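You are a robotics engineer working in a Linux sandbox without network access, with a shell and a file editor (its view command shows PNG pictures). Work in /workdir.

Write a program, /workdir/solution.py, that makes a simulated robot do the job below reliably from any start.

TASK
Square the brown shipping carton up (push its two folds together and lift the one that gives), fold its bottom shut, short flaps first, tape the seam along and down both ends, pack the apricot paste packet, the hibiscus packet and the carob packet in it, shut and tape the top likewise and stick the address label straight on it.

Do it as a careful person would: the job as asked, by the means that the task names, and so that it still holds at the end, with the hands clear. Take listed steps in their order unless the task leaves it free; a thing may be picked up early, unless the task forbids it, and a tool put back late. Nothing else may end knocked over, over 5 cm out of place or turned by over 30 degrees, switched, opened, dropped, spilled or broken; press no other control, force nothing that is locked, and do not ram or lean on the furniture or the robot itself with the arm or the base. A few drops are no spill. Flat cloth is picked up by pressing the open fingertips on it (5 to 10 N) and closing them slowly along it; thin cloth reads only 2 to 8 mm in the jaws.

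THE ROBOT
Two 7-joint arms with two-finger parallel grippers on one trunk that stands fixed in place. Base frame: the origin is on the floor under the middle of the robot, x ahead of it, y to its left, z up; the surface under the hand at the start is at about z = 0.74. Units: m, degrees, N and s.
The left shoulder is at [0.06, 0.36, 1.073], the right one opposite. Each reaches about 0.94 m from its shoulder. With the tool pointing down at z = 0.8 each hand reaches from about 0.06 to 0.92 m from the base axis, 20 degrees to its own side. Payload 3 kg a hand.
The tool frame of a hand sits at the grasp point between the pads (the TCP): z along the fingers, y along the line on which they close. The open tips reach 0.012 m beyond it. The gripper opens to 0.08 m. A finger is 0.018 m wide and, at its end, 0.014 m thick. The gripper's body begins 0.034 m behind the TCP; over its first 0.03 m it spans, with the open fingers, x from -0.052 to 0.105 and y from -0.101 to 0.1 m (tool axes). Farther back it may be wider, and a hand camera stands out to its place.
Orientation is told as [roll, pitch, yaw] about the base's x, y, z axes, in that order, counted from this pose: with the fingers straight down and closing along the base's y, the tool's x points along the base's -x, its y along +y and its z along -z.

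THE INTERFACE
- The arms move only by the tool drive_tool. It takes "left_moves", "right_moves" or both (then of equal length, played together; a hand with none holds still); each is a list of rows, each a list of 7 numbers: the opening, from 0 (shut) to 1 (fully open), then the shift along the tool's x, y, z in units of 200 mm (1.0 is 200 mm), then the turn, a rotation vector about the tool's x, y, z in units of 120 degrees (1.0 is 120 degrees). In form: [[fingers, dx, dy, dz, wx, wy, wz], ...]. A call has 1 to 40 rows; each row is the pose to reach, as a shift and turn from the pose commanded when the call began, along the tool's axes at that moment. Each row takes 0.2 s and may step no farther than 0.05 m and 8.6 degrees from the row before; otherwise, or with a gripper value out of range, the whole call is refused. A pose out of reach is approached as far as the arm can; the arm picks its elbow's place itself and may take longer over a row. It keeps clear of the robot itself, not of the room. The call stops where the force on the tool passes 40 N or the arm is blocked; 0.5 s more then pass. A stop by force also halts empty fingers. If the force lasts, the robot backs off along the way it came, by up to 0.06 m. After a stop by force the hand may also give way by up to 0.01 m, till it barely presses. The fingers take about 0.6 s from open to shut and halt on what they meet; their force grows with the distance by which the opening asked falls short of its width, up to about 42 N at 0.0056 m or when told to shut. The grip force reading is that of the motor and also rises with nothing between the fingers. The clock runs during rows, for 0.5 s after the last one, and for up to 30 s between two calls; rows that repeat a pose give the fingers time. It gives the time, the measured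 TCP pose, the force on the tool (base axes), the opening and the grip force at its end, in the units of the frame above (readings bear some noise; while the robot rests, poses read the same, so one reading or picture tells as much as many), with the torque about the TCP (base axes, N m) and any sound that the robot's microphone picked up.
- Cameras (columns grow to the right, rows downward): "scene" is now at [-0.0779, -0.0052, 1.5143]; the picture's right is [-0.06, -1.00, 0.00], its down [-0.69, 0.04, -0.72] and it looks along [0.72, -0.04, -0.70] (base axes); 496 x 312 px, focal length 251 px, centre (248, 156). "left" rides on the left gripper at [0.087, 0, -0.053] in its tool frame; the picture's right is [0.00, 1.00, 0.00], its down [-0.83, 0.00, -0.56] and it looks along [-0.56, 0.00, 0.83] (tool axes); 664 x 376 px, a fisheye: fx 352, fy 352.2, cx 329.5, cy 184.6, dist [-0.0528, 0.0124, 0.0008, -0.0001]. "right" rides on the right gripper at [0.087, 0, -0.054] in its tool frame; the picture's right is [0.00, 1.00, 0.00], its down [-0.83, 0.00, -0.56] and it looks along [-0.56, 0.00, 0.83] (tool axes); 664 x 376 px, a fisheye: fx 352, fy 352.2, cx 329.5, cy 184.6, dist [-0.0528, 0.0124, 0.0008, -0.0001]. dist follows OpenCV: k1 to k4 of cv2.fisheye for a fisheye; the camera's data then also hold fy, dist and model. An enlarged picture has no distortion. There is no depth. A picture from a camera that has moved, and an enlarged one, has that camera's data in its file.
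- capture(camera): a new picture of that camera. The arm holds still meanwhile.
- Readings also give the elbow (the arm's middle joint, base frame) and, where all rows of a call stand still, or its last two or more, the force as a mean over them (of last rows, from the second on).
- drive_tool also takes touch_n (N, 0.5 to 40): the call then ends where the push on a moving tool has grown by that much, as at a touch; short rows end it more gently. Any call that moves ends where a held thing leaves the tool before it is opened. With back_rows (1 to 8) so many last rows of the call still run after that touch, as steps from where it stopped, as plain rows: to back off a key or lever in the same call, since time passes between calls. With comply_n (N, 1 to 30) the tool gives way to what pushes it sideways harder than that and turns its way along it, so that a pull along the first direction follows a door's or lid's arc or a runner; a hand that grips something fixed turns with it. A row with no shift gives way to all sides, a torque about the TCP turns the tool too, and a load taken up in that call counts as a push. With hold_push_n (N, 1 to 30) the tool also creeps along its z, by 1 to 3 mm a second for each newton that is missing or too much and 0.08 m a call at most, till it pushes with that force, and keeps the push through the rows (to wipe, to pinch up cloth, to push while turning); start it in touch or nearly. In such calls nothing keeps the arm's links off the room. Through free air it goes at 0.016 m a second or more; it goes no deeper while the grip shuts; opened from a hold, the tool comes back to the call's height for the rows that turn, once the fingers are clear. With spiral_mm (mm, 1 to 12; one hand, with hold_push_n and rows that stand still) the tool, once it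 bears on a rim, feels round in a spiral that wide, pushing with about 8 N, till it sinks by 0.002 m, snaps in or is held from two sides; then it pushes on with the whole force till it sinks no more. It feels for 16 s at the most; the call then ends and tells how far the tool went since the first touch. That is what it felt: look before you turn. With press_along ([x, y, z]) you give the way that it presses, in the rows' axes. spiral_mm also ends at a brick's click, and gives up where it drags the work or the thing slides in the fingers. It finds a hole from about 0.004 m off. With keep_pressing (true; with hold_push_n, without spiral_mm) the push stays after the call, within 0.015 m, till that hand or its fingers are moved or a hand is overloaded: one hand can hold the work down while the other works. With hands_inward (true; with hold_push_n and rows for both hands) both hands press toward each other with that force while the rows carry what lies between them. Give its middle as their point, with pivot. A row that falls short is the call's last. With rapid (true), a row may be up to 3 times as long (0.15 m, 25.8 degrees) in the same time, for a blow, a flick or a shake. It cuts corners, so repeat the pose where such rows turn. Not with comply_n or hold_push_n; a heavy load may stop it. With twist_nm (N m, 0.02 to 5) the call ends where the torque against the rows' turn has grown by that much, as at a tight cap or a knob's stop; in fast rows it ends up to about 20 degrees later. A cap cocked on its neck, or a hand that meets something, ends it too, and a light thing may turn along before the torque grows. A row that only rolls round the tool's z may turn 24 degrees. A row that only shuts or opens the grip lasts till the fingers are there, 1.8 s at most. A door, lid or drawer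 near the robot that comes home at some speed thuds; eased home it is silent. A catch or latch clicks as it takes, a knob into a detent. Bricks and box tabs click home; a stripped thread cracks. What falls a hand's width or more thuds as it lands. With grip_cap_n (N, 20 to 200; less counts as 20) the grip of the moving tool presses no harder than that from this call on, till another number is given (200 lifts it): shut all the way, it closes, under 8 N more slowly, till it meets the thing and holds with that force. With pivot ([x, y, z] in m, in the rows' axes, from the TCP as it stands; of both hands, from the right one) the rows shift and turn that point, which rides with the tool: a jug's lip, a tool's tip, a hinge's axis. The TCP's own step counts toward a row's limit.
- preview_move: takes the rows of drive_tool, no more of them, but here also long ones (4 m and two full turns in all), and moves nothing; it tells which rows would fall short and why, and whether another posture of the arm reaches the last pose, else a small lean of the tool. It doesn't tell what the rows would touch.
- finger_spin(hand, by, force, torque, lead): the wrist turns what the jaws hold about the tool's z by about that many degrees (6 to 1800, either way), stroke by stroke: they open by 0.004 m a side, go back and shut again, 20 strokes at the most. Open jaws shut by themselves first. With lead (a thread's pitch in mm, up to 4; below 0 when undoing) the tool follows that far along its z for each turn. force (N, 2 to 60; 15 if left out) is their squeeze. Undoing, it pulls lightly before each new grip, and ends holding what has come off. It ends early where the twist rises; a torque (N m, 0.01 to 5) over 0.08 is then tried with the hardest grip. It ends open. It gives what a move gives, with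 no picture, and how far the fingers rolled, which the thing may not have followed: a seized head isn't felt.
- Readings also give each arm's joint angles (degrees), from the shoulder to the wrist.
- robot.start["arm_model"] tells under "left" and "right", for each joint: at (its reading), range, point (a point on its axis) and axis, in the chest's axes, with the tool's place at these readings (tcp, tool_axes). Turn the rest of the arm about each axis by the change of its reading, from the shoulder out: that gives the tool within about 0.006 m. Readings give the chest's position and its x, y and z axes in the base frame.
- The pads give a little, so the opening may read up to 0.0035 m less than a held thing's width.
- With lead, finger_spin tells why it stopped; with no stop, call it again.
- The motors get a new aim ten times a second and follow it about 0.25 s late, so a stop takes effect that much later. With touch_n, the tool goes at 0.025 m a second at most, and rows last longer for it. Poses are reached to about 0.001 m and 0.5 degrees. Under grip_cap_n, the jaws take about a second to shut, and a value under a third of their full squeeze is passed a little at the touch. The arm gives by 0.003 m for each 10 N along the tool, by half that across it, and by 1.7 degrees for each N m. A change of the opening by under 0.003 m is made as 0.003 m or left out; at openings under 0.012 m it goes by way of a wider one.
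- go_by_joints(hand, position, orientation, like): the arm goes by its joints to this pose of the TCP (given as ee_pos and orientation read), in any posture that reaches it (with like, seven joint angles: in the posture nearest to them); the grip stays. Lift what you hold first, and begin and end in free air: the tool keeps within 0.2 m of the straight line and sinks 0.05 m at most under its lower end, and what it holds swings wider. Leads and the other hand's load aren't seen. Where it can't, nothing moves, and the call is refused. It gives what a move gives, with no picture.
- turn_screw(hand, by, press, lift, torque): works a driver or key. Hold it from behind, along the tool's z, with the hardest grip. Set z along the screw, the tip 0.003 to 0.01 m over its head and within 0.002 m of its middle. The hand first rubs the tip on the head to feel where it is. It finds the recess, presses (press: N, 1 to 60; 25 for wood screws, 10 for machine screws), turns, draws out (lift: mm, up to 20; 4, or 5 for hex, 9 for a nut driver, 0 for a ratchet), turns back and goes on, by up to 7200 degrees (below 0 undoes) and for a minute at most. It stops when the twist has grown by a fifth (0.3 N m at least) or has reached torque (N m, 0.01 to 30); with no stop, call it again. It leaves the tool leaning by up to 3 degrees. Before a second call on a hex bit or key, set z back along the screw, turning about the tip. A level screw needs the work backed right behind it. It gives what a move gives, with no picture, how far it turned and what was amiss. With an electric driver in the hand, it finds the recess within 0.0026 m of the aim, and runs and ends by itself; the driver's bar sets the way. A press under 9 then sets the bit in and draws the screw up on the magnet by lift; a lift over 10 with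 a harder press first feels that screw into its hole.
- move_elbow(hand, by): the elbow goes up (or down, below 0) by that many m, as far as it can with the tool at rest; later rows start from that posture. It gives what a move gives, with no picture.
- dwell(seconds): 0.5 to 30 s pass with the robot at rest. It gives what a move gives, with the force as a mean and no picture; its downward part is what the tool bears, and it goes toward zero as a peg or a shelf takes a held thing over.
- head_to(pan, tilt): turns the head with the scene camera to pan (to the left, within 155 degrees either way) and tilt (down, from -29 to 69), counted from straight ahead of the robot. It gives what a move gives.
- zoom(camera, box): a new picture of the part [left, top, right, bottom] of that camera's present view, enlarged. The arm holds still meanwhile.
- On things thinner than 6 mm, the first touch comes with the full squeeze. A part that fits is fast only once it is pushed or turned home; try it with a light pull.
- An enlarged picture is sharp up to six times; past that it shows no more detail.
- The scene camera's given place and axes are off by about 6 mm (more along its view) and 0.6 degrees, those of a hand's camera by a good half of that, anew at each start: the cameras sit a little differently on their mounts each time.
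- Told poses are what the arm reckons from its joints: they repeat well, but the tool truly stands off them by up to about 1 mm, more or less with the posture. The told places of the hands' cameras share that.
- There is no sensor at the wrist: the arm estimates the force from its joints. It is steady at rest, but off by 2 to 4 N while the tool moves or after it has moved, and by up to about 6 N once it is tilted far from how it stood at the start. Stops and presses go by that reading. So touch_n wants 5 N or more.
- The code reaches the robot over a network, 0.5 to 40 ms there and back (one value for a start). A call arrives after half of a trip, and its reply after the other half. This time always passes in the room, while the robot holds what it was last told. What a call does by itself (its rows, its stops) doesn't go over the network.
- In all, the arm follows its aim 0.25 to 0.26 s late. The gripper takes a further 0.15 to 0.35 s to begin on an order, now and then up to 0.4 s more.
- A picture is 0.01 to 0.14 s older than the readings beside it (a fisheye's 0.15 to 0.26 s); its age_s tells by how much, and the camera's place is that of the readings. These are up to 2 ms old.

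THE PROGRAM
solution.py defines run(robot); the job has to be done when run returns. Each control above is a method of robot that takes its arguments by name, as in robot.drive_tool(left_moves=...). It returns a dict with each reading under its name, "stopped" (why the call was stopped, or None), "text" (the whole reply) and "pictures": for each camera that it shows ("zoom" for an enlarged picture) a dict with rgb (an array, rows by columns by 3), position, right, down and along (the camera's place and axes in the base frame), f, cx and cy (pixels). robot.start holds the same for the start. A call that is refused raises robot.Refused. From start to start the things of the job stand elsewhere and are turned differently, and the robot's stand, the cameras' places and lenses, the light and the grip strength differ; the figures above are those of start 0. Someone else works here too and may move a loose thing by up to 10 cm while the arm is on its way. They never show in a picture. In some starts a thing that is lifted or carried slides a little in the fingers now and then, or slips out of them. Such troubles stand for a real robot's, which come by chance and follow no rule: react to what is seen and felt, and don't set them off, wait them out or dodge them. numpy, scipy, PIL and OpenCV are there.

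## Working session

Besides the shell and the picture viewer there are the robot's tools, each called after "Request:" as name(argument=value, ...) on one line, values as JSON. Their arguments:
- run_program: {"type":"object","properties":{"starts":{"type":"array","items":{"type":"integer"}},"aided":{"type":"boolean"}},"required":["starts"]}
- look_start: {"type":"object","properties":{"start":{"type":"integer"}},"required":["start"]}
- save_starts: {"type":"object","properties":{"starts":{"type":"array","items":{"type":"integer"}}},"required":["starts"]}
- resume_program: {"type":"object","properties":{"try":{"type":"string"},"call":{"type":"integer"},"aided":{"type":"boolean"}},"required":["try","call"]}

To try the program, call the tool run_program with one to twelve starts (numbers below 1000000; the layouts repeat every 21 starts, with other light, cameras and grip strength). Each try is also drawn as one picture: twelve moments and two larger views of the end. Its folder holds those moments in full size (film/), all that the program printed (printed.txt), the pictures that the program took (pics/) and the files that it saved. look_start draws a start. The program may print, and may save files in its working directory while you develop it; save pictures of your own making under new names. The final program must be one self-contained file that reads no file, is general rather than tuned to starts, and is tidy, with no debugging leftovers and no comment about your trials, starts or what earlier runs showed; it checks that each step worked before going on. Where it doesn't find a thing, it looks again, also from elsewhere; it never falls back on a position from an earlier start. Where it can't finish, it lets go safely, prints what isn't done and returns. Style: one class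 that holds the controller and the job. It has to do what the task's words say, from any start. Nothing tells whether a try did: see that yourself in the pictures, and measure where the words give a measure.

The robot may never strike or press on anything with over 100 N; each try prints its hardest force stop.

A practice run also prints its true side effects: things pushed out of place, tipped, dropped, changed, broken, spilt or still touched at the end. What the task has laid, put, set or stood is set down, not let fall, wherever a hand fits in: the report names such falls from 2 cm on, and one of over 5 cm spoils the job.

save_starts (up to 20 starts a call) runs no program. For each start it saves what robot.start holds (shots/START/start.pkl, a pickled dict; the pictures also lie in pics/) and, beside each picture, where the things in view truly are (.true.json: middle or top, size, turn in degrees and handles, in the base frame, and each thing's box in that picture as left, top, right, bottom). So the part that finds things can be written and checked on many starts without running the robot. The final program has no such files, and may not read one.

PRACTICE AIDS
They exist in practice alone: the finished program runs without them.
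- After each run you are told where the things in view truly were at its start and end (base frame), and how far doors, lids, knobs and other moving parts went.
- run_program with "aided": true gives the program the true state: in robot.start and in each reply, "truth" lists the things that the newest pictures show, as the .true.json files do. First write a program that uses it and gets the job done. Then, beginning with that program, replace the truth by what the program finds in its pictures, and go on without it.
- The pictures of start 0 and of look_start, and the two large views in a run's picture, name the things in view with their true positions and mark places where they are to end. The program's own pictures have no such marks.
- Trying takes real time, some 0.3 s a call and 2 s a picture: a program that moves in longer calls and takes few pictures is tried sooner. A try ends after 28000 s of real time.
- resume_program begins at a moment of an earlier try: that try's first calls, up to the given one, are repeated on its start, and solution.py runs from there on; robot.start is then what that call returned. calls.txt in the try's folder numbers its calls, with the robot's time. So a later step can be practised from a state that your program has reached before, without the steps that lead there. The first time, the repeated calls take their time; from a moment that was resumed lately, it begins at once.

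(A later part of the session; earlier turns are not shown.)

```bash
cd /workdir; ls; ls src dev; wc -l src/*.py; cat src/a_geo.py
```

```text
dev
pics
runs
shots
solution.py
src
start0
tmp
dev:
base.py
dbg.py
e1.py
e2.py
e3.py
e4.py
e5.py
e6.py
e7.py
e8.py
e9.py
f1.py
f2.py
f3.py
f4.py
f5.py
f6.py
f7.py
kin.py
last.sh
lay.py
mk.sh
model.py
mont.py
out.sh
t1.py
t10.py
t11.py
t12.py
t13.py
t14.py
t2.py
t3.py
t4.py
t5.py
t6.py
t7.py
t8.py
t9.py
vis.py

src:
a_geo.py
b_move.py
c_steps.py
  134 src/a_geo.py
  100 src/b_move.py
  179 src/c_steps.py
  413 total
import math

import cv2
import numpy as np
from scipy.optimize import least_squares
from scipy.spatial.transform import Rotation

Z = np.array([0.0, 0.0, 1.0])
TOOL_DOWN = np.diag([-1.0, 1.0, -1.0])
HANDS = ("left", "right")
SHOULDER = {"left": np.array([0.06, 0.36, 1.073]), "right": np.array([0.06, -0.36, 1.073])}
JOINT_LOW = np.array([-164.0, -99, -164, 30, -164, -33, -209])
JOINT_HIGH = np.array([164.0, 99, 164, 174, 164, 179, 119])


def vec(*values):
    return np.array(values, float)


def sin(deg):
    return math.sin(math.radians(deg))


def cos(deg):
    return math.cos(math.radians(deg))


def unit(v):
    return np.asarray(v, float) / np.linalg.norm(v)


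def heading(deg):
    return vec(cos(deg), sin(deg), 0)


def yaw_of(v):
    return math.degrees(math.atan2(v[1], v[0]))


def wrap(deg, period=360):
    return (deg + period / 2) % period - period / 2


def left_of(v):
    return np.cross(Z, v)


def flat(v):
    return vec(v[0], v[1], 0)


def turn(axis, deg):
    return Rotation.from_rotvec(unit(axis) * math.radians(deg)).as_matrix()


def axes(z, x):
    """Tool axes with the fingers along z and the camera towards x."""
    z = unit(z)
    x = unit(x - z * (x @ z))
    return np.column_stack([x, np.cross(z, x), z])


def leaning(d, deg, camera=1):
    """Fingers down and leaning towards d, side by side across d; camera on the side of d or opposite."""
    return axes(d * sin(deg) - Z * cos(deg), camera * (d * cos(deg) + Z * sin(deg)))


def placing(point, R, tool_point):
    """The pose with axes R that brings a point of the tool to a point of the room."""
    return np.asarray(point, float) - R @ np.asarray(tool_point, float), R


def forward(hand, q):
    """The tool pose at the given joint angles."""
    mirror, y = vec(1, 1 if hand == "left" else -1, 1), vec(0, 1, 0)
    upper = turn(Z, -q[0]) @ turn(y, q[1]) @ turn(Z, -q[2])
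    lower = upper @ turn(y, q[3])
    wrist = lower @ turn(Z, -q[4]) @ turn(y, q[5])
    p = SHOULDER["left"] + upper @ vec(0.0825, 0, 0.316) + lower @ vec(-0.0825, 0, 0.384) + wrist @ vec(-0.088, 0, 0.207)
    return p * mirror, mirror[:, None] * (wrist @ turn(Z, -q[6])) * mirror


def postures(hand, p, R):
    """All joint solutions of a tool pose, sampled along the last joint: angles, elbow tilts, elbows, wrists."""
    mirror = vec(1, 1 if hand == "left" else -1, 1)
    p, R, shoulder = p * mirror, mirror[:, None] * R * mirror, SHOULDER["left"]
    q7 = np.radians(np.tile(np.arange(JOINT_LOW[6] + 2, JOINT_HIGH[6], 2.0), 2))
    branch = np.repeat([1.0, -1.0], len(q7) // 2)
    x6, z6 = np.outer(np.cos(q7), R[:, 0]) + np.outer(np.sin(q7), R[:, 1]), R[:, 2]
    d = p - 0.207 * z6 + 0.088 * x6 - shoulder
    upper, lower = math.hypot(0.316, 0.0825), math.hypot(0.384, 0.0825)
    crank = math.atan2(0.0825, 0.316)
    with np.errstate(invalid="ignore", divide="ignore"):
        q4 = np.arccos(((d * d).sum(1) - upper ** 2 - lower ** 2) / (2 * upper * lower))
        q4 += crank + math.atan2(0.0825, 0.384)
        dx, dz = upper * np.sin(crank - q4) - 0.0825, upper * np.cos(crank - q4) + 0.384
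        along, side = d @ z6, (d * x6).sum(1)
        q6 = branch * np.arccos(dz / np.hypot(along, side)) - np.arctan2(side, along)
        c6, s6, c4, s4 = (f(a)[:, None] for a in (q6, q4) for f in (np.cos, np.sin))
        z4, x5 = c6 * z6 - s6 * x6, c6 * x6 + s6 * z6
        x4 = (d - dz[:, None] * z4) / dx[:, None]
        y4 = np.cross(z4, x4)
        q5 = np.arctan2(-(x5 * y4).sum(1), (x5 * x4).sum(1))
        z3, x3 = c4 * z4 - s4 * x4, c4 * x4 + s4 * z4
        sign = np.where(y4[:, 1] * z3[:, 0] - y4[:, 0] * z3[:, 1] < 0, -1.0, 1.0)
        q2, q1 = sign * np.arccos(z3[:, 2]), np.arctan2(-sign * z3[:, 1], sign * z3[:, 0])
        y2 = np.column_stack([np.sin(q1), np.cos(q1), 0 * q1])
        q3 = np.arctan2(-(x3 * y2).sum(1), (x3 * np.cross(y2, z3)).sum(1))
        q = np.degrees(np.column_stack([q1, q2, q3, q4, q5, q6, q7]))
        q[:, 5] = wrap(q[:, 5] - 73) + 73
        ok = ((q > JOINT_LOW) & (q < JOINT_HIGH)).all(1)
        elbow = shoulder + 0.316 * z3 + 0.0825 * x3
        level = np.cross(Z, d)
        tilt = np.degrees(np.arccos(np.clip((y4 * level).sum(1) / np.linalg.norm(level, axis=1), -1, 1)))
    return q[ok], tilt[ok], elbow[ok] * mirror, (d + shoulder)[ok] * mirror


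def strains(q, tilt):
    """How awkward postures are: elbow swung out, joints near their ends, arm stretched, wrist straight."""
    room = np.minimum(q - JOINT_LOW, JOINT_HIGH - q)
    return ((tilt / 45) ** 2 + (np.clip(1 - room / vec(20, 20, 20, 25, 20, 20, 25), 0, 1) ** 2).sum(1) * 2
            + np.clip(1 - q[:, 5] / 25, 0, 2) ** 2 + (q[:, 0] / 150) ** 2 + (q[:, 2] / 90) ** 2)


def best_posture(hand, p, R, near=None):
    """The easiest posture for a pose (close to the given one, if any): strain, angles, elbow, wrist."""
    q, tilt, elbow, wrist = postures(hand, p, R)
    if not len(q):
        return math.inf, None, None, None
    cost = strains(q, tilt)
    if near is not None:
        cost = cost + (np.clip(abs(q - near)[:, 4:].max(1) - 45, 0, None) / 30) ** 2
    k = cost.argmin()
    return cost[k], q[k], elbow[k], wrist[k]
```

```bash
cd /workdir; cat src/b_move.py; cat src/c_steps.py
```

```text
TABLE = 0.74
HALF_LONG, HALF_WIDE, WALL, FLAP, BOARD = 0.105, 0.07, 0.101, 0.07, 0.0035
ROLLER, GRIP, GUN_TILT = vec(0.138, -0.049, 0), vec(-0.058, -0.016, 0.007), -10


class Failed(Exception):
    """A step that did not work and cannot be made good."""


class Job:
    def __init__(self, robot):
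        self.robot = robot
        self.state = robot.start
        self.aim = {hand: self.pose(hand) for hand in HANDS}
        self.jaws = {hand: min(1.0, self.state[hand + "_opening"] / 0.08) for hand in HANDS}

    # ---------------------------------------------------------------- the arms

    def pose(self, hand):
        R = Rotation.from_euler("xyz", self.state[hand + "_orientation"], degrees=True).as_matrix()
        return vec(*self.state[hand + "_ee_pos"]), R @ TOOL_DOWN

    def force(self, hand):
        return vec(*self.state[hand + "_wrist_force"])

    def wait(self, seconds):
        self.state = self.robot.dwell(seconds=seconds)

    def rows(self, hand, path):
        p0, R0 = self.aim[hand]
        return [[float(jaws), *(R0.T @ (p - p0) / 0.2).tolist(),
                 *(Rotation.from_matrix(R0.T @ R).as_rotvec() / math.radians(120)).tolist()] for p, R, jaws in path]

    def follow(self, ways, step=0.04, swing=7.5, rest=0, **options):
        """Drives the hands through equally long lists of (position, axes[, opening]); tells if they got there."""
        paths = {hand: [] for hand in ways}
        last = {hand: (*self.aim[hand], self.jaws[hand]) for hand in ways}
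        for goals in zip(*ways.values()):
            legs, count = {}, 1
            for hand, goal in zip(ways, goals):
                p0, R0, jaws = last[hand]
                p, R, jaws = last[hand] = (*goal, jaws)[:3]
                w = Rotation.from_matrix(R0.T @ R).as_rotvec()
                legs[hand] = p0, R0, p - p0, w, jaws
                count = max(count, math.ceil(np.linalg.norm(p - p0) / step),
                            math.ceil(math.degrees(np.linalg.norm(w)) / swing))
            for hand, (p0, R0, shift, w, jaws) in legs.items():
                paths[hand] += [(p0 + shift * k / count, R0 @ Rotation.from_rotvec(w * k / count).as_matrix(), jaws)
                                for k in range(1, count + 1)]
        for hand in paths:
            paths[hand] += [last[hand]] * rest
        for first in range(0, len(next(iter(paths.values()))), 40):
            parts = {hand: path[first:first + 40] for hand, path in paths.items()}
            self.state = self.robot.drive_tool(
                **{hand + "_moves": self.rows(hand, part) for hand, part in parts.items()}, **options)
            short = bool(self.state["stopped"]) or "out of reach" in self.state["text"]
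            for hand, part in parts.items():
                self.jaws[hand] = part[-1][2]
                self.aim[hand] = self.pose(hand) if short or "hold_push_n" in options else part[-1][:2]
            if short:
                return False
        return True

    def move(self, goals, **options):
        return self.follow({hand: [goal] for hand, goal in goals.items()}, **options)

    def shift(self, shifts, **options):
        return self.move({hand: (self.aim[hand][0] + by, self.aim[hand][1]) for hand, by in shifts.items()}, **options)

    def grip(self, hands, opening, rest=3):
        self.move({hand: (*self.aim[hand], opening) for hand in hands}, rest=rest)

    def swing_to(self, hand, p, R, near=None):
        """Takes a hand through free air to a pose, in the easiest posture for it."""
        start, goal = vec(*self.state[hand + "_joint angles"]), best_posture(hand, p, R, near)[1]
        if goal is None:
            raise Failed(f"the {hand} hand cannot reach {np.round(p, 2)}")
        parts, low = 1 + int(abs(goal - start)[:6].max() / 70), min(p[2], self.aim[hand][0][2])
        for k in range(1, parts + 1):
            like = start + (goal - start) * k / parts
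            via, turned = (p, R) if k == parts else forward(hand, like)
            angles = Rotation.from_matrix(turned @ TOOL_DOWN).as_euler("xyz", degrees=True)
            self.state = self.robot.go_by_joints(hand=hand, position=[via[0], via[1], max(via[2], low)],
                                                 orientation=angles.tolist(), like=like.tolist())
            self.aim[hand] = self.pose(hand)

    def approach(self, goals, height=1.05):
        """Brings the hands over their goals, turned as needed there, and down to them."""
        self.shift({hand: Z * max(0, height - self.aim[hand][0][2]) for hand in goals})
        for hand, (p, R, *_) in goals.items():
            self.swing_to(hand, flat(p) + Z * max(height, p[2]), R, best_posture(hand, p, R)[1])
        return self.move(goals)

    def park(self, *hands):
        """Lifts the hands and takes them to their own sides, out of the head camera's view."""
        self.shift({hand: Z * max(0, 1.08 - self.aim[hand][0][2]) for hand in hands})
        for hand in hands:
            self.swing_to(hand, SHOULDER[hand] + vec(0.42, 0, 0.05), TOOL_DOWN)

    # ---------------------------------------------------------------- the carton

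    def square(self, a, u, run=0.08):
        """a: the middle of the fold on the table at the left; u: from there towards the other fold."""
        slanted = leaning(-u, 8)

        def base(angle):
            return a + u * min(run, 2 * HALF_WIDE * (1 - cos(angle)))

        def stop(angle, push):
            lean = np.interp(angle, (40, 68), (0, 23))
            p, R = placing(base(angle) + push * u + (0.001 + 0.018 * sin(lean)) * Z, leaning(u, lean, -1), (-0.009, 0, 0.012))
            corner = p + R @ vec(-0.052, 0, -0.04) - base(angle)
            return p - u * max(0, corner @ u - corner[2] * cos(angle) / max(sin(angle), 0.01) + BOARD - push), R

        def fold(angle, push, press=0.0):
            corner = base(angle) + 2 * HALF_LONG * u + 2 * HALF_WIDE * (cos(angle) * u + sin(angle) * Z)
            return placing(corner - push * u + (0.004 + 0.004 * max(0, cos(angle)) - press) * Z, slanted, (0.009, 0, 0.012))

        self.approach({"left": (stop(0, -0.01)[0] + 0.04 * Z, stop(0, 0)[1], 0.7),
                       "right": (fold(0, -0.01)[0] + 0.04 * Z, slanted, 0.7)}, 0.95)
        self.move({"left": stop(0, -0.008), "right": fold(0, -0.008)}, step=0.012)
        self.move({"left": stop(0, 0.017), "right": fold(0, 0.017)}, step=0.004)
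        arc = ((4, .017), (7, .016), (11, .012), (15, .008), (20, .005), (30, .003), (40, .002), (50, .002),
               (60, .002), (68, .002), (75, .002))
        self.follow({"left": [stop(*s) for s in arc], "right": [fold(*s, 0.002 * (s[0] > 55)) for s in arc]}, step=0.007)
        self.log("at 75")
        arc = ((80, 0.005), (85, 0.008), (90, 0.008))
        self.follow({"left": [stop(s[0], 0.002) for s in arc], "right": [fold(s[0], 0.002, s[1]) for s in arc]}, step=0.005)
        self.log("pressed")
        self.shift({"left": 0.05 * Z - 0.03 * u})
        self.shift({"left": 0.17 * Z - 0.1 * u})
        self.log("free")
        self.follow({"right": [fold(angle, 0.002, 0.008 - (angle - 90) / 9000) for angle in range(95, 136, 5)]}, step=0.008)
        self.log("over")
        self.wait(5)
        self.log("held")
        self.follow({"right": [fold(angle, 0, -0.001) for angle in range(130, 79, -10)]}, step=0.012)
        self.shift({"right": 0.03 * Z + 0.02 * u})

    def tumble(self, start, end, k, end_k, half, outline, cone=50, lean=50):
        """Clamps the carton along k (towards the left hand) at start, turns its near side up and sets it down at end."""
        def clamp(angle, gap, lift=None):
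            across = turn(Z, wrap(yaw_of(end_k) - yaw_of(k)) * angle / 90) @ k
            d = -Z * cos(cone - angle) - left_of(across) * sin(cone - angle)
            depth = max(x * sin(angle) - z * cos(angle) for x, z in outline)
            centre = flat(start + (end - start) * angle / 90) + Z * (TABLE + depth + (lift or 0))
            return {hand: (*placing(centre - n * (half + gap), axes(n * sin(lean) + d * cos(lean), d * sin(lean) - n * cos(lean)),
                                    (-0.009, 0, 0.012)), 0.6) for hand, n in (("left", -across), ("right", across))}

        self.approach(clamp(0, 0.015))
        self.move(clamp(0, -0.005), step=0.004)
        self.log("clamped")
        ways = [clamp(angle, -0.005, 0.015) for angle in (0, 0, *range(6, 91, 6))]
        self.follow({hand: [way[hand] for way in ways] for hand in HANDS}, step=0.02)
        self.log("turned")
        self.move(clamp(90, -0.005, 0.0005), step=0.004)
        self.log("down")
        self.move(clamp(90, 0.02), step=0.005)

    def short_flaps(self, centre, k, rim):
        hinge = rim - BOARD

        def push(along, up):
            goals = {}
            for hand, n in (("left", -k), ("right", k)):
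                R = axes(n * sin(20) - Z * cos(20), left_of(k))
                finger = (0, 0.047 * np.sign(R[:, 1] @ n), 0.012)
                goals[hand] = (*placing(flat(centre) + n * (along - HALF_LONG) + Z * (hinge + up), R, finger), 1)
            return goals

        self.approach(push(-0.025, 0.045), 1.08)
        ways = [push(*s) for s in ((-0.008, 0.045), (0.02, 0.04), (0.033, 0.025), (0.038, 0.005), (0.038, -0.01), (0.034, -0.022), (0.026, -0.027))]
        self.follow({hand: [way[hand] for way in ways] for hand in HANDS}, step=0.006)
        self.log("short")
        self.wait(10)
        self.log("held")
        self.move(push(0.035, 0.04), step=0.012)
        self.move(push(-0.02, 0.1))

    def slide(self, hand, centre, out, half, hinge, bend, to_centre, angle):
        """Takes the carton by the flap on its side towards out and slides it to another place, turning it by angle."""
        def pinch(f, camera):
            n = turn(Z, angle * f) @ out
            up = Z * cos(bend) + n * sin(bend)
            p = flat(centre + (to_centre - centre) * f) + n * (half + BOARD / 2) + Z * hinge + up * (FLAP - 0.014)
            return p, axes(-up, camera * left_of(n))

        camera = min((1, -1), key=lambda c: sum(best_posture(hand, *pinch(f, c))[0] for f in (0, 0.5, 1)))
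        p, R = pinch(0, camera)
        self.approach({hand: (p - 0.045 * R[:, 2], R, 0.6)})
        self.move({hand: (p, R)}, step=0.015)
        self.grip([hand], 0, 5)
        self.log("pinched")
        self.follow({hand: [pinch(f, camera) for f in np.linspace(0, 1, 9)[1:]]}, step=0.015, swing=5)
        self.grip([hand], 0.5)
        self.shift({hand: -0.06 * self.aim[hand][1][:, 2]})

    def long_flaps(self, centre, u, rim):
        def push(angle, r=0.048):
            goals = {}
            for hand, n in (("left", -left_of(u)), ("right", left_of(u))):
                point = (flat(centre) + n * (r * sin(angle) - BOARD * cos(angle) - HALF_WIDE)
                         + Z * (rim + r * cos(angle) + BOARD * sin(angle)))
                goals[hand] = (*placing(point, leaning(n, 38, -1), (0.009 if angle > 52 else -0.009, 0, 0.012)), 0.7)
            return goals

        self.approach(push(-20), 1.08)
        ways = [push(angle) for angle in range(0, 91, 15)]
        self.follow({hand: [way[hand] for way in ways] for hand in HANDS}, step=0.007)
        self.log("long")
        self.wait(10)
        self.log("held")
        self.follow({hand: [way[hand] for way in ways[:1:-1]] for hand in HANDS}, step=0.012)

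    # ---------------------------------------------------------------- the tape gun

    def take_gun(self, origin, a):
        b = left_of(a)
        R = axes(-Z * cos(GUN_TILT) + a * sin(GUN_TILT), -a)
        p = origin + GRIP[0] * a + GRIP[1] * b + GRIP[2] * Z
        R = turn(a, 10) @ R
        self.approach({"left": (p - 0.07 * R[:, 2], R, 0.7)}, 0.98)
        self.move({"left": (p, R)}, step=0.015)
        self.grip(["left"], 0, 5)
        self.log("gun", "l", True)
        self.shift({"left": 0.05 * Z - 0.01 * b}, step=0.01)
        self.shift({"left": 0.25 * Z - 0.15 * b})

    def gun_pose(self, roller, t, lean):
        a, b = -Z * cos(lean) - t * sin(lean), -t * cos(lean) + Z * sin(lean)
        G = np.column_stack([a, b, np.cross(a, b)])
        return roller + G @ (GRIP - ROLLER), axes(-G[:, 2] * cos(GUN_TILT) + a * sin(GUN_TILT), -a)

    def return_gun(self, origin, a):
        b = left_of(a)
        R = turn(a, 10) @ axes(-Z * cos(GUN_TILT) + a * sin(GUN_TILT), -a)
        p = origin + GRIP[0] * a + GRIP[1] * b + GRIP[2] * Z
        self.swing_to("left", vec(0.68, 0.25, 1.2), R, best_posture("left", p, R)[1])
        self.follow({"left": [(p + 0.2 * Z - 0.1 * b, R), (p + 0.04 * Z, R)]})
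        self.move({"left": (p + 0.003 * Z, R)}, step=0.005)
        self.log("gun down", "l", True)
        self.grip(["left"], 0.7)
        self.shift({"left": -0.08 * R[:, 2]})

    def spread(self, centre, k, half, hinge, angle):
        """Bends the two flaps that stand across k outwards."""
        def push(bend, r=0.052):
            goals = {}
            for hand, n in (("left", k), ("right", -k)):
                point = centre + n * (half + r * sin(bend)) + Z * (hinge + r * cos(bend))
                goals[hand] = (*placing(point, leaning(-n, 22, -1), (0.009, 0, 0.012)), 0.6)
            return goals

        self.approach({hand: (p + 0.05 * Z, R, jaws) for hand, (p, R, jaws) in push(-16).items()})
        ways = [push(bend) for bend in (-16, *range(0, angle + 1, 15))]
        self.follow({hand: [way[hand] for way in ways] for hand in HANDS}, step=0.008)
        self.log("spread")
        self.wait(4)
        self.follow({hand: [way[hand] for way in ways[:1:-1]] for hand in HANDS}, step=0.015)
        self.shift({hand: 0.08 * Z for hand in HANDS})

    def pack(self, top, along, centre, u, place, roll, height):
        R = leaning(along, 20)
        p = top - 0.006 * Z
        self.approach({"left": (p + 0.05 * Z, R, 0.85)}, 0.98)
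        self.move({"left": (p, R)}, step=0.012)
        self.move({"left": (p, R, 0)}, rest=5, grip_cap_n=20)
        self.log("packet", "l", True)
        across = -left_of(u)
        R = turn(across, roll) @ leaning(across, 20)
        goal = centre + place * u + 0.008 * across + (TABLE + height) * Z
        self.follow({"left": [(flat(p) + Z * 1.0, self.aim["left"][1]), (flat(goal) + Z * 1.0, R), (goal + 0.08 * Z, R)]})
        self.move({"left": (goal, R)}, step=0.008)
        self.log("in", "l", True)
        self.grip(["left"], 0.76, 4)
        self.shift({"left": 0.05 * Z}, step=0.015)
        self.shift({"left": 0.14 * Z})
```

```bash
cd /workdir; cat dev/dbg.py dev/mk.sh dev/out.sh; for f in f1 f2 f3 f4 f5 f6 f7; do echo "#### $f"; cat dev/$f.py; done
```

```text
# ---- development helpers
from PIL import Image
_LOG=open('log.txt','w')
def print(*a): _LOG.write(' '.join(str(x) for x in a)+'\n'); _LOG.flush()
def truth(out): return {t['name'].replace('brown shipping carton','C').strip():t for t in out.get('truth',[])}
def project(pic,P):
    d=np.asarray(P,float)-pic['position']; x,y,z=d@pic['right'],d@pic['down'],d@pic['along']
    if pic.get('model')=='fisheye':
        r=np.hypot(x,y)+1e-12; t=np.arctan2(r,z); k=pic['dist']; td=t*(1+k[0]*t**2+k[1]*t**4+k[2]*t**6+k[3]*t**8)
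        return np.stack([pic['cx']+pic['f']*td*x/r,pic['cy']+pic['fy']*td*y/r],-1)
    return np.stack([pic['cx']+pic['f']*x/z,pic['cy']+pic['f']*y/z],-1)
class Spy:
    def __init__(s,r): s.r=r; s.start=r.start; s.Refused=r.Refused; s.n=0
    def __getattr__(s,name):
        def f(**kw):
            s.n+=1; out=getattr(s.r,name)(**kw)
            note=[l[:130] for l in out['text'].split('\n') if name in('drive_tool','go_by_joints') and not l.startswith(('left_','right_','time','chest','head','truth','left joints','right joints','stops so far'))]
            if note: print('   NOTE',s.n,name,note)
            return out
        return f
class Dev(Job):
    def __init__(s,robot): super().__init__(Spy(robot)); s.pics=[]
    def log(s,tag='',hands='lr',full=False):
        o=s.state; f=lambda a,k=1,n=0:'['+' '.join('%.*f'%(n,x*k) for x in a)+']'; T=truth(o)
        a=' '.join('%s=%.0f'%(''.join(w[0] for w in n.split()[1:]),t['now']) for n,t in sorted(T.items()) if 'now' in t and abs(t['now'])>1.5 and 'back wall' not in n)
        if 'C' in T: a+=' C%s y%.0f t%s'%(f(T['C']['centre'],1000),T['C']['yaw'],T['C']['tilt'])
        print('#%d'%s.robot.n,tag,'t=%.0f'%o['time'],*['| %s %s F%s'%(h[0].upper(),f(o[h+'_ee_pos'],1000),f(o[h+'_wrist_force']))+(' op%.1f T%s q%s e%s'%(1000*o[h+'_opening'],f(o[h+'_torque'],1,2),f(o[h+'_joint angles']),f(o[h+'_elbow'],100)) if full else '') for h in HANDS if h[0] in hands],'|',a)
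    def box(s):
        T=truth(s.robot.capture(camera='scene')); C=T['C']; u=heading(C['yaw']); c=flat(C['centre'])
        o=[flat(x.get('top',x.get('centre'))) for k,x in T.items() if k in('C inside','C back wall','C left wall','C right wall')][0]
        return c+left_of(u)*0.0722*np.sign(left_of(u)@(o-c)),u
    def snap(s,P,w=150,c='scene',flip=False):
        o=s.robot.capture(camera=c); s.state=o if 'left_ee_pos' in o else {**s.state,**o}; pic=o['pictures'][c]; u,v=project(pic,P); H,W=pic['rgb'].shape[:2]; h=w*H/W
        u=min(max(u,w/2),W-w/2); v=min(max(v,h/2),H-h/2)
        im=s.robot.zoom(camera=c,box=[int(b) for b in (u-w/2,v-h/2,u+w/2,v+h/2)])['pictures']['zoom']['rgb']
        s.pics.append(im[::-1,::-1].copy() if flip else im); s.sheet(); return truth(o)
    def sheet(s,cols=4,W=330):
        ims=[Image.fromarray(p).resize((W,W*p.shape[0]//p.shape[1]),Image.LANCZOS) for p in s.pics]; H=max(i.size[1] for i in ims); cols=min(cols,len(ims))
        m=Image.new('RGB',(W*cols,H*((len(ims)+cols-1)//cols)))
        for k,i in enumerate(ims): m.paste(i,((k%cols)*W,(k//cols)*H))
        m.save('s.png')
#!/bin/bash
cd /workdir; cat src/a_geo.py src/b_move.py src/c_steps.py dev/dbg.py dev/$1.py > solution.py; python3 -c "import ast;ast.parse(open('solution.py').read())"
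#!/bin/bash
cd /workdir; R=$(ls -dt runs/* | head -1); cut -c1-${1:-220} $R/log.txt | head -${2:-60}; rm -f tmp/a.png; cp $R/s.png tmp/a.png 2>/dev/null
#### f1
def run(robot):
    j=Dev(robot); T=truth(robot.start); c=flat(T['C']['centre'])+TABLE*Z; u=heading(T['C']['yaw']); v=left_of(u)
    j.park('right'); R=leaning(u,0,-1); p=c+0.07*u+0.024*Z
    j.approach({'left':(p+0.01*Z,R,1)},0.95); j.move({'left':(p-0.008*Z,R)},step=0.003); j.log('press','l')
    j.shift({'left':0.02*u},step=0.004); j.log('drag','l'); j.shift({'left':-0.02*u},step=0.004); j.log('drag','l'); j.shift({'left':0.05*Z}); j.park('left')
    T=truth(robot.capture(camera='scene')); c=flat(T['C']['centre'])+TABLE*Z
    j.square(c-HALF_LONG*u,u); T=j.snap(c+0.07*Z); j.log('squared')
    if T['C back wall']['now']>110: return
    c=flat(T['C']['centre'])+TABLE*Z; u=heading(T['C']['yaw']); end=vec(0.69,-0.03,0)
    j.tumble(c+0.09*Z,end,-u,HALF_LONG+BOARD,[(x,z) for x in (-0.1205,0.1205) for z in (-0.09,0.057)])
    T=j.snap(end+0.86*Z); j.log('stood')
    c=flat(T['C']['centre']); u=heading(T['C']['yaw']); c=c-left_of(u)*(HALF_WIDE+BOARD/2)*np.sign(left_of(u)@(c-end)); print(c,T['C'])
    rim=TABLE+FLAP+WALL
    j.short_flaps(c,-u,rim); T=j.snap(c+rim*Z); j.log('short done')
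    t=heading(25); to=vec(0.68,-0.03,0)
    j.shift({'right':vec(-0.05,-0.15,0.05)})
    j.slide('left',c,-u,to,t,rim+FLAP,1); T=j.snap(c+rim*Z); j.log('slid')
    j.long_flaps(to,t,rim); T=j.snap(c+rim*Z); j.log('long done')
#### f2
def run(robot):
    j=Dev(robot); j.robot.n=48; T=truth(robot.capture(camera='scene'))
    c=flat(T['C']['centre']); u=heading(T['C']['yaw']); c=c+left_of(u)*(HALF_WIDE+BOARD/2)
    rim=TABLE+FLAP+WALL
    j.short_flaps(c,-u,rim); T=j.snap(c+rim*Z); j.log('short done')
    t=heading(25); to=vec(0.68,-0.03,0); n=left_of(t)
    j.shift({'right':vec(-0.05,-0.15,0.05)})
    j.slide('left',c,-u,to,t,rim+FLAP,1); T=j.snap(c+rim*Z); j.log('slid')
    j.long_flaps(to,t,rim); j.shift({'left':0.08*Z+0.05*n,'right':0.08*Z-0.05*n}); T=j.snap(c+rim*Z); j.log('long done')
    j.park('right','left'); T=truth(robot.capture(camera='scene')); print(T.get('red tape gun'))
    T=T['red tape gun']; j.take_gun(vec(*T['centre'][:2],0.769),heading(T['yaw'])); j.log('has gun','l',True)
    top=rim+BOARD
    j.swing_to('left',*j.gun_pose(to-0.16*t+(top+0.06)*Z,t,0)); j.log('over','l',True); T=j.snap(c+(rim+0.05)*Z,200); print(T.get('red tape gun'))
#### f3
def run(robot):
    j=Dev(robot); j.robot.n=93
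    t=heading(25); to=vec(0.679,-0.027,0); n=left_of(t); rim=TABLE+FLAP+WALL; top=rim+BOARD
    j.jaws['left']=0; j.move({'left':(vec(0.68,0.25,1.2),j.aim['left'][1])})
    j.swing_to('left',*j.gun_pose(to-0.16*t+(top+0.06)*Z,t,0)); j.log('over','l',True); T=j.snap(to+(rim+0.05)*Z,200); print(T.get('red tape gun'))
    j.move({'left':j.gun_pose(to-0.145*t+(top-0.052)*Z,t,0)},step=0.02); j.log('at wall','l',True)
    R=leaning(turn(Z,50)@t,38,1)
    hold=lambda h:(*placing(to+0.058*t+(top+h)*Z,R,(-0.009,0,0.012)),1)
    j.move({'right':(vec(0.62,-0.3,1.1),j.aim['right'][1])})
    j.swing_to('right',hold(0.08)[0]-0.08*n,R); j.log('r','r',True); j.move({'right':hold(0.06)}); j.snap(to+(rim+0.05)*Z,200)
    j.move({'right':hold(-0.002)},step=0.006); j.log('holds','lr',True); j.snap(to+(rim+0.05)*Z,200); j.snap(to-0.11*t+(rim)*Z,80)
    j.snap(to-0.1*t+rim*Z,300,'right'); j.snap(to-0.1*t+rim*Z,300,'left')
#### f4
def run(robot):
    j=Dev(robot); j.robot.n=114; j.jaws['left']=0
    t=heading(25); c=vec(0.679,-0.0315,0); n=left_of(t); rim=TABLE+FLAP+WALL; top=rim+BOARD
    G=lambda s,h,l=0: j.gun_pose(c+s*t+(top+h)*Z,t,l)
    def lg(tag):
        f=j.force('left'); g=j.force('right'); p,R=j.pose('left'); p0,R0=j.gun_pose(vec(0,0,0),t,0); P=p-R@R0.T@p0-c
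        T=truth(j.state); a=' '.join('%s=%.0f'%(''.join(w[0] for w in k.split()[1:]),x['now']) for k,x in sorted(T.items()) if 'now' in x and 'flap' in k and abs(x['now'])>2)
        print(j.robot.n,tag,'s=%.1f n=%.1f h=%.1f'%(1000*P@t,1000*P@n,1000*(P[2]-top)),'F t%.1f n%.1f z%.1f'%(f@t,f@n,f[2]),'T%.2f'%(vec(*j.state['left_torque'])@n),'R t%.1f n%.1f z%.1f'%(g@t,g@n,g[2]),a,T.get('C',{}).get('centre'),j.state.get('sound'))
    j.move({'left':G(-0.14,-0.052,-25)},step=0.01)
    j.shift({'right':0.06*Z},step=0.01); R=leaning(turn(Z,55)@t,45,1)
    hold=lambda h:(*placing(c+0.052*t+(top+h)*Z,R,(-0.009,0,0.012)),1)
    j.move({'right':hold(0.055)}); j.move({'right':hold(-0.006)},step=0.006); lg('hold')
    j.move({'left':G(-0.128,-0.052,-25)},step=0.005); lg('near')
    for s in (-0.121,-0.116,-0.111):
        j.move({'left':G(s,-0.052,-25)},step=0.002); lg('press')
    for h in (-0.04,-0.025,-0.01,-0.002):
        j.move({'left':G(-0.111,h,-25)},step=0.003); lg('up')
    for s,h in ((-0.109,0.004),(-0.103,0.009),(-0.09,0.009),(-0.075,0.009)):
        j.move({'left':G(s,h,-25)},step=0.003); lg('on')
    j.snap(c-0.1*t+rim*Z,90)
    j.shift({'right':0.03*Z},step=0.01); lg('off'); j.shift({'right':0.05*Z-0.15*n}); lg('off')
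    j.snap(c-0.1*t+rim*Z,90)
    for s in (-0.06,-0.04,-0.02,0):
        j.move({'left':G(s,0.009,-25+(s+0.075)*500)},step=0.004); lg('on')
    j.snap(c-0.1*t+rim*Z,90)
#### f5
def run(robot):
    j=Dev(robot); j.robot.n=149; j.jaws['left']=0
    t=heading(25); c=vec(0.679,-0.029,0); n=left_of(t); rim=TABLE+FLAP+WALL; top=rim+BOARD
    def G(s,h,l,F=(0,0)):
        P=c+s*t+(top+h)*Z; F=F[0]*t+F[1]*Z; arm=P-j.gun_pose(P,t,l)[0]
        return j.gun_pose(P-np.cross(np.cross(arm,F)*0.03,arm)-0.00015*F,t,l)
    def lg(tag):
        f=j.force('left'); g=j.force('right'); p,R=j.pose('left'); p0,R0=j.gun_pose(vec(0,0,0),t,0); P=p-R@R0.T@p0-c
        T=truth(j.state)
        print(j.robot.n,tag,'s=%.1f n=%.1f h=%.1f'%(1000*P@t,1000*P@n,1000*(P[2]-top)),'F t%.1f n%.1f z%.1f'%(f@t,f@n,f[2]),'T%.2f'%(vec(*j.state['left_torque'])@n),'op%.1f'%(1000*j.state['left_opening']),'R t%.1f n%.1f z%.1f'%(g@t,g@n,g[2]),T.get('C',{}).get('centre'),j.state.get('sound'))
    j.shift({'right':-0.002*Z},step=0.002)
    for a in (0,30,60,90):
        j.move({'left':G(0.1085+0.0125*sin(a),0.0125*cos(a),50,(4*sin(a),4*cos(a)))},step=0.003); lg('edge')
    for h in (-0.015,-0.035,-0.052):
        j.move({'left':G(0.121,h,50,(4,0))},step=0.003); lg('down')
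    for l in (45,40,35,30,25,20):
        j.move({'left':G(0.121,-0.052,l,(3,0))},swing=2); lg('tip %d'%l)
    j.move({'left':G(0.13,-0.06,20)},step=0.004); lg('away')
    j.move({'left':G(0.15,-0.06,25)},step=0.004); lg('away')
    j.move({'left':G(0.15,0.05,25)},step=0.01); lg('away')
    j.shift({'right':0.05*Z}); j.shift({'right':-0.2*n+0.05*Z})
    j.snap(c+0.12*t+rim*Z,90)
#### f6
def run(robot):
    j=Dev(robot); j.robot.n=170; j.jaws['left']=0
    j.shift({'left':0.1*Z}); j.park('right')
    j.return_gun(vec(0.897,0.298,0.769),heading(-91)); j.park('left')
    c,u=j.box(); t=u*np.sign(u[0]); print(c,t); j.snap(c+0.86*Z)
    end=vec(0.70,-0.03,0); y=heading(90)
    j.tumble(c,end,left_of(t),y,HALF_WIDE+BOARD,[(x,z) for x in (-0.1085,0.1085) for z in (-0.1,0.075)],45,55); j.snap(end+0.86*Z)
    j.tumble(end,end,y,y,HALF_WIDE+BOARD,[(x,z) for x in (-0.1,0.075) for z in (-0.1085,0.1085)]); j.snap(end+0.86*Z)
    c,u=j.box(); t=u*np.sign(u[0]); print(c,t); rim=TABLE+WALL+BOARD
    j.spread(c,left_of(t),HALF_WIDE,rim,75); j.snap(c+rim*Z); j.log('long spread')
#### f7
def run(robot):
    j=Dev(robot); j.robot.n=207; j.jaws={h:0.6 for h in HANDS}
    c,u=j.box(); t=u*np.sign(u[0]); rim=TABLE+WALL+BOARD
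    j.shift({'left':0.25*Z+0.06*left_of(t),'right':0.25*Z-0.06*left_of(t)})
    j.spread(c,left_of(t),HALF_WIDE,rim,75); j.snap(c+rim*Z); j.log('long spread')
    j.park('right'); c,u=j.box(); t=u*np.sign(u[0]); to=vec(0.69,-0.03,0)
    j.slide('left',c,-t,HALF_LONG,rim-BOARD,0,to,-90-yaw_of(t)); j.log('slid'); j.shift({'left':vec(0,0.1,0.1)})
    c,u=j.box(); u=u*np.sign(u[1]); print(c,u)
    j.spread(c,u,HALF_LONG,rim-BOARD,90); j.snap(c+rim*Z); j.log('short spread'); j.park('right','left')
    c,u=j.box(); u=u*np.sign(u[1]); T=truth(robot.capture(camera='scene')); print(c,u)
    for name,place,roll,h in (('apricot paste packet',-0.056,-25,0.06),('hibiscus packet',-0.006,0,0.074),('carob packet',0.058,25,0.068)):
        P=T[name]; j.pack(vec(*P['centre'][:2],P['foot_top_z'][1]),heading(P['yaw']),c,u,place,roll,h)
        X=j.snap(c+rim*Z,110); print(X.get(name)); j.log('packed','l')
```

View /workdir/start0/pics/000_scene.png

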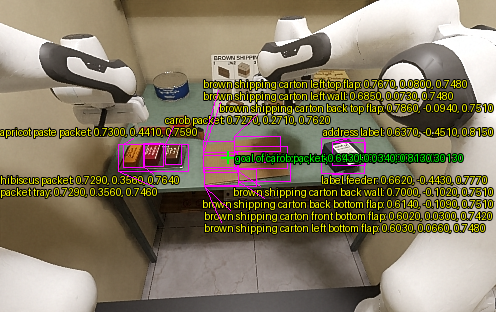

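```bash
cd /workdir; ls runs | tail -3; R=$(ls -dt runs/* | head -1); ls $R $R/film; cut -c1-250 $R/log.txt | head -40; sed -n 236,262p $R/calls.txt | cut -c1-150
```

```text
028_start0
029_start0
030_start0
runs/030_start0:
calls.txt
film
film.png
log.txt
pics
printed.txt
s.png
solution.py

runs/030_start0/film:
00_298s.png
01_315s.png
02_354s.png
03_368s.png
04_387s.png
05_407s.png
06_427s.png
07_434s.png
08_462s.png
09_468s.png
10_510s.png
11_510s.png
#214 spread t=380 | L [700 86 876] F[-4 -2 6] | R [696 -147 876] F[-2 -0 5] | bbf=90 btf=-70 fbf=90 ftf=-70 lw=88 rbf=90 rw=88 C[697 41 792] y-1 t90
#219 long spread t=387 | L [698 50 989] F[2 0 -1] | R [696 -111 989] F[-1 -0 -1] | bbf=90 btf=-39 fbf=90 ftf=-39 lw=88 rbf=90 rw=88 C[697 41 792] y-1 t90
#227 pinched t=398 | L [589 -30 897] F[1 -0 2] | R [480 -360 1124] F[-0 0 -1] | bbf=90 btf=-39 fbf=90 ftf=-39 lw=88 rbf=90 rw=88 C[698 36 792] y-3 t90
#230 slid t=406 | L [691 76 956] F[2 2 1] | R [480 -360 1124] F[0 -1 -1] | bbf=90 btf=-39 fbf=90 ftf=-39 lw=88 rbf=90 rw=88 C[759 -31 792] y-92 t90
[ 0.68684398 -0.02848026  0.        ] [ 0.0348995   0.99939083 -0.        ]
#237 spread t=420 | L [694 127 857] F[-0 0 3] | R [682 -182 858] F[1 -2 4] | bbf=90 btf=-39 fbf=90 ftf=-39 lbf=90 ltf=-87 lw=88 rbf=90 rtf=-88 rw=88 C[758 -30 792] y-94 t90
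#242 short spread t=427 | L [691 87 986] F[1 0 0] | R [683 -143 986] F[-0 -2 -1] | bbf=90 btf=-39 fbf=90 ftf=-39 lbf=90 ltf=-50 lw=88 rbf=90 rtf=-50 rw=88 C[758 -30 792] y-94 t90
[ 0.68597588 -0.02496358  0.        ] [ 0.06975647  0.99756405 -0.        ]
   NOTE 250 drive_tool ['the left forearm leant on something, up to 22 N']
#251 packet t=445 | L [730 442 768] F[0 2 1] op51.9 T[-0.17 0.13 -0.16] q[-15 44 7 110 -8 6 -184] e[33 42 124] | btf=-39 lbf=90 ltf=-50 lw=88 rtf=-50 rw=88 C[758 -30 792] y-94 t90
   NOTE 252 drive_tool ['stopped in row 5 (left hand): the held thing left the tool; the commanded pose is now the measured one']
#254 in t=462 | L [692 -74 798] F[-0 14 2] op0.0 T[-0.55 0.23 -0.32] q[18 54 19 93 -5 6 -150] e[34 24 119] | bbf=90 btf=-39 fbf=90 ftf=-39 lbf=90 ltf=-98 lw=88 rbf=90 rw=88 C[749 -260 794] y-91 t90
{'name': 'apricot paste packet', 'centre': [0.73, 0.444, 0.759], 'size': [0.112, 0.052, 0.03], 'yaw': 1.0, 'tilt': 0, 'foot_top_z': [0.744, 0.774]}
#259 packed t=468 | L [690 -81 989] F[2 -1 -1] | bbf=90 btf=-39 fbf=90 ftf=-39 lbf=90 ltf=-63 lw=88 rtf=-49 rw=88 C[752 -253 792] y-87 t90
#264 packet t=477 | L [729 357 779] F[-1 2 -0] op51.0 T[-0.26 -0.20 -0.18] q[-0 42 1 112 -0 6 -180] e[33 36 125] | bbf=90 btf=-39 ftf=-39 ltf=-63 rtf=-49 rw=88 C[752 -253 792] y-87 t90
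#266 in t=484 | L [694 -30 814] F[0 2 1] op51.0 T[-0.17 0.00 0.04] q[32 47 -0 92 -22 24 -133] e[30 21 123] | bbf=90 btf=-39 fbf=90 ftf=-39 lbf=90 ltf=-89 lw=88 rbf=90 rtf=-49 C[752 -253 792] y-87 t90
{'name': 'hibiscus packet', 'centre': [0.694, -0.03, 0.76], 'size': [0.1, 0.052, 0.04], 'yaw': -4.0, 'tilt': 0, 'foot_top_z': [0.74, 0.78]}
#271 packed t=489 | L [693 -30 1004] F[1 -1 -0] | bbf=90 btf=-39 fbf=90 ftf=-39 lbf=90 ltf=-73 lw=88 rtf=-49 rw=88 C[752 -259 792] y-87 t90
#276 packet t=499 | L [728 271 774] F[-0 0 0] op49.9 T[-0.09 0.20 -0.04] q[8 43 -1 110 -10 7 -164] e[33 32 125] | bbf=90 btf=-39 ftf=-39 ltf=-73 rtf=-49 rw=88 C[752 -259 792] y-87 t90
#278 in t=505 | L [698 33 809] F[-0 -1 0] op49.9 T[0.00 0.09 -0.13] q[36 48 -5 88 -41 44 -125] e[30 20 122] | bbf=90 btf=-39 fbf=90 ftf=-39 lbf=90 ltf=-73 lw=88 C[752 -260 793] y-87 t90
{'name': 'carob packet', 'centre': [0.698, 0.043, 0.758], 'size': [0.09, 0.05, 0.036], 'yaw': -5.0, 'tilt': 0, 'foot_top_z': [0.74, 0.776]}
#283 packed t=510 | L [698 33 998] F[1 -1 -0] | btf=-39 fbf=90 ftf=-39 lbf=90 ltf=-72 lw=88 rtf=-49 rw=88 C[752 -260 792] y-87 t90
236 414.7 s drive_tool
237 419.5 s drive_tool
238 424.0 s dwell
239 425.7 s drive_tool
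240 426.8 s drive_tool
241 426.9 s capture
242 426.9 s zoom
243 428.1 s drive_tool
244 430.8 s go_by_joints
245 433.5 s go_by_joints
246 433.5 s capture
247 433.6 s capture
248 434.3 s drive_tool
249 439.4 s go_by_joints
250 440.9 s drive_tool
251 442.4 s drive_tool
252 445.2 s drive_tool
253 446.9 s drive_tool
254 455.5 s drive_tool
255 461.8 s drive_tool
256 464.9 s drive_tool
257 466.2 s drive_tool
258 467.6 s drive_tool
259 467.6 s capture
260 467.6 s zoom
261 468.5 s drive_tool
262 470.8 s go_by_joints
```

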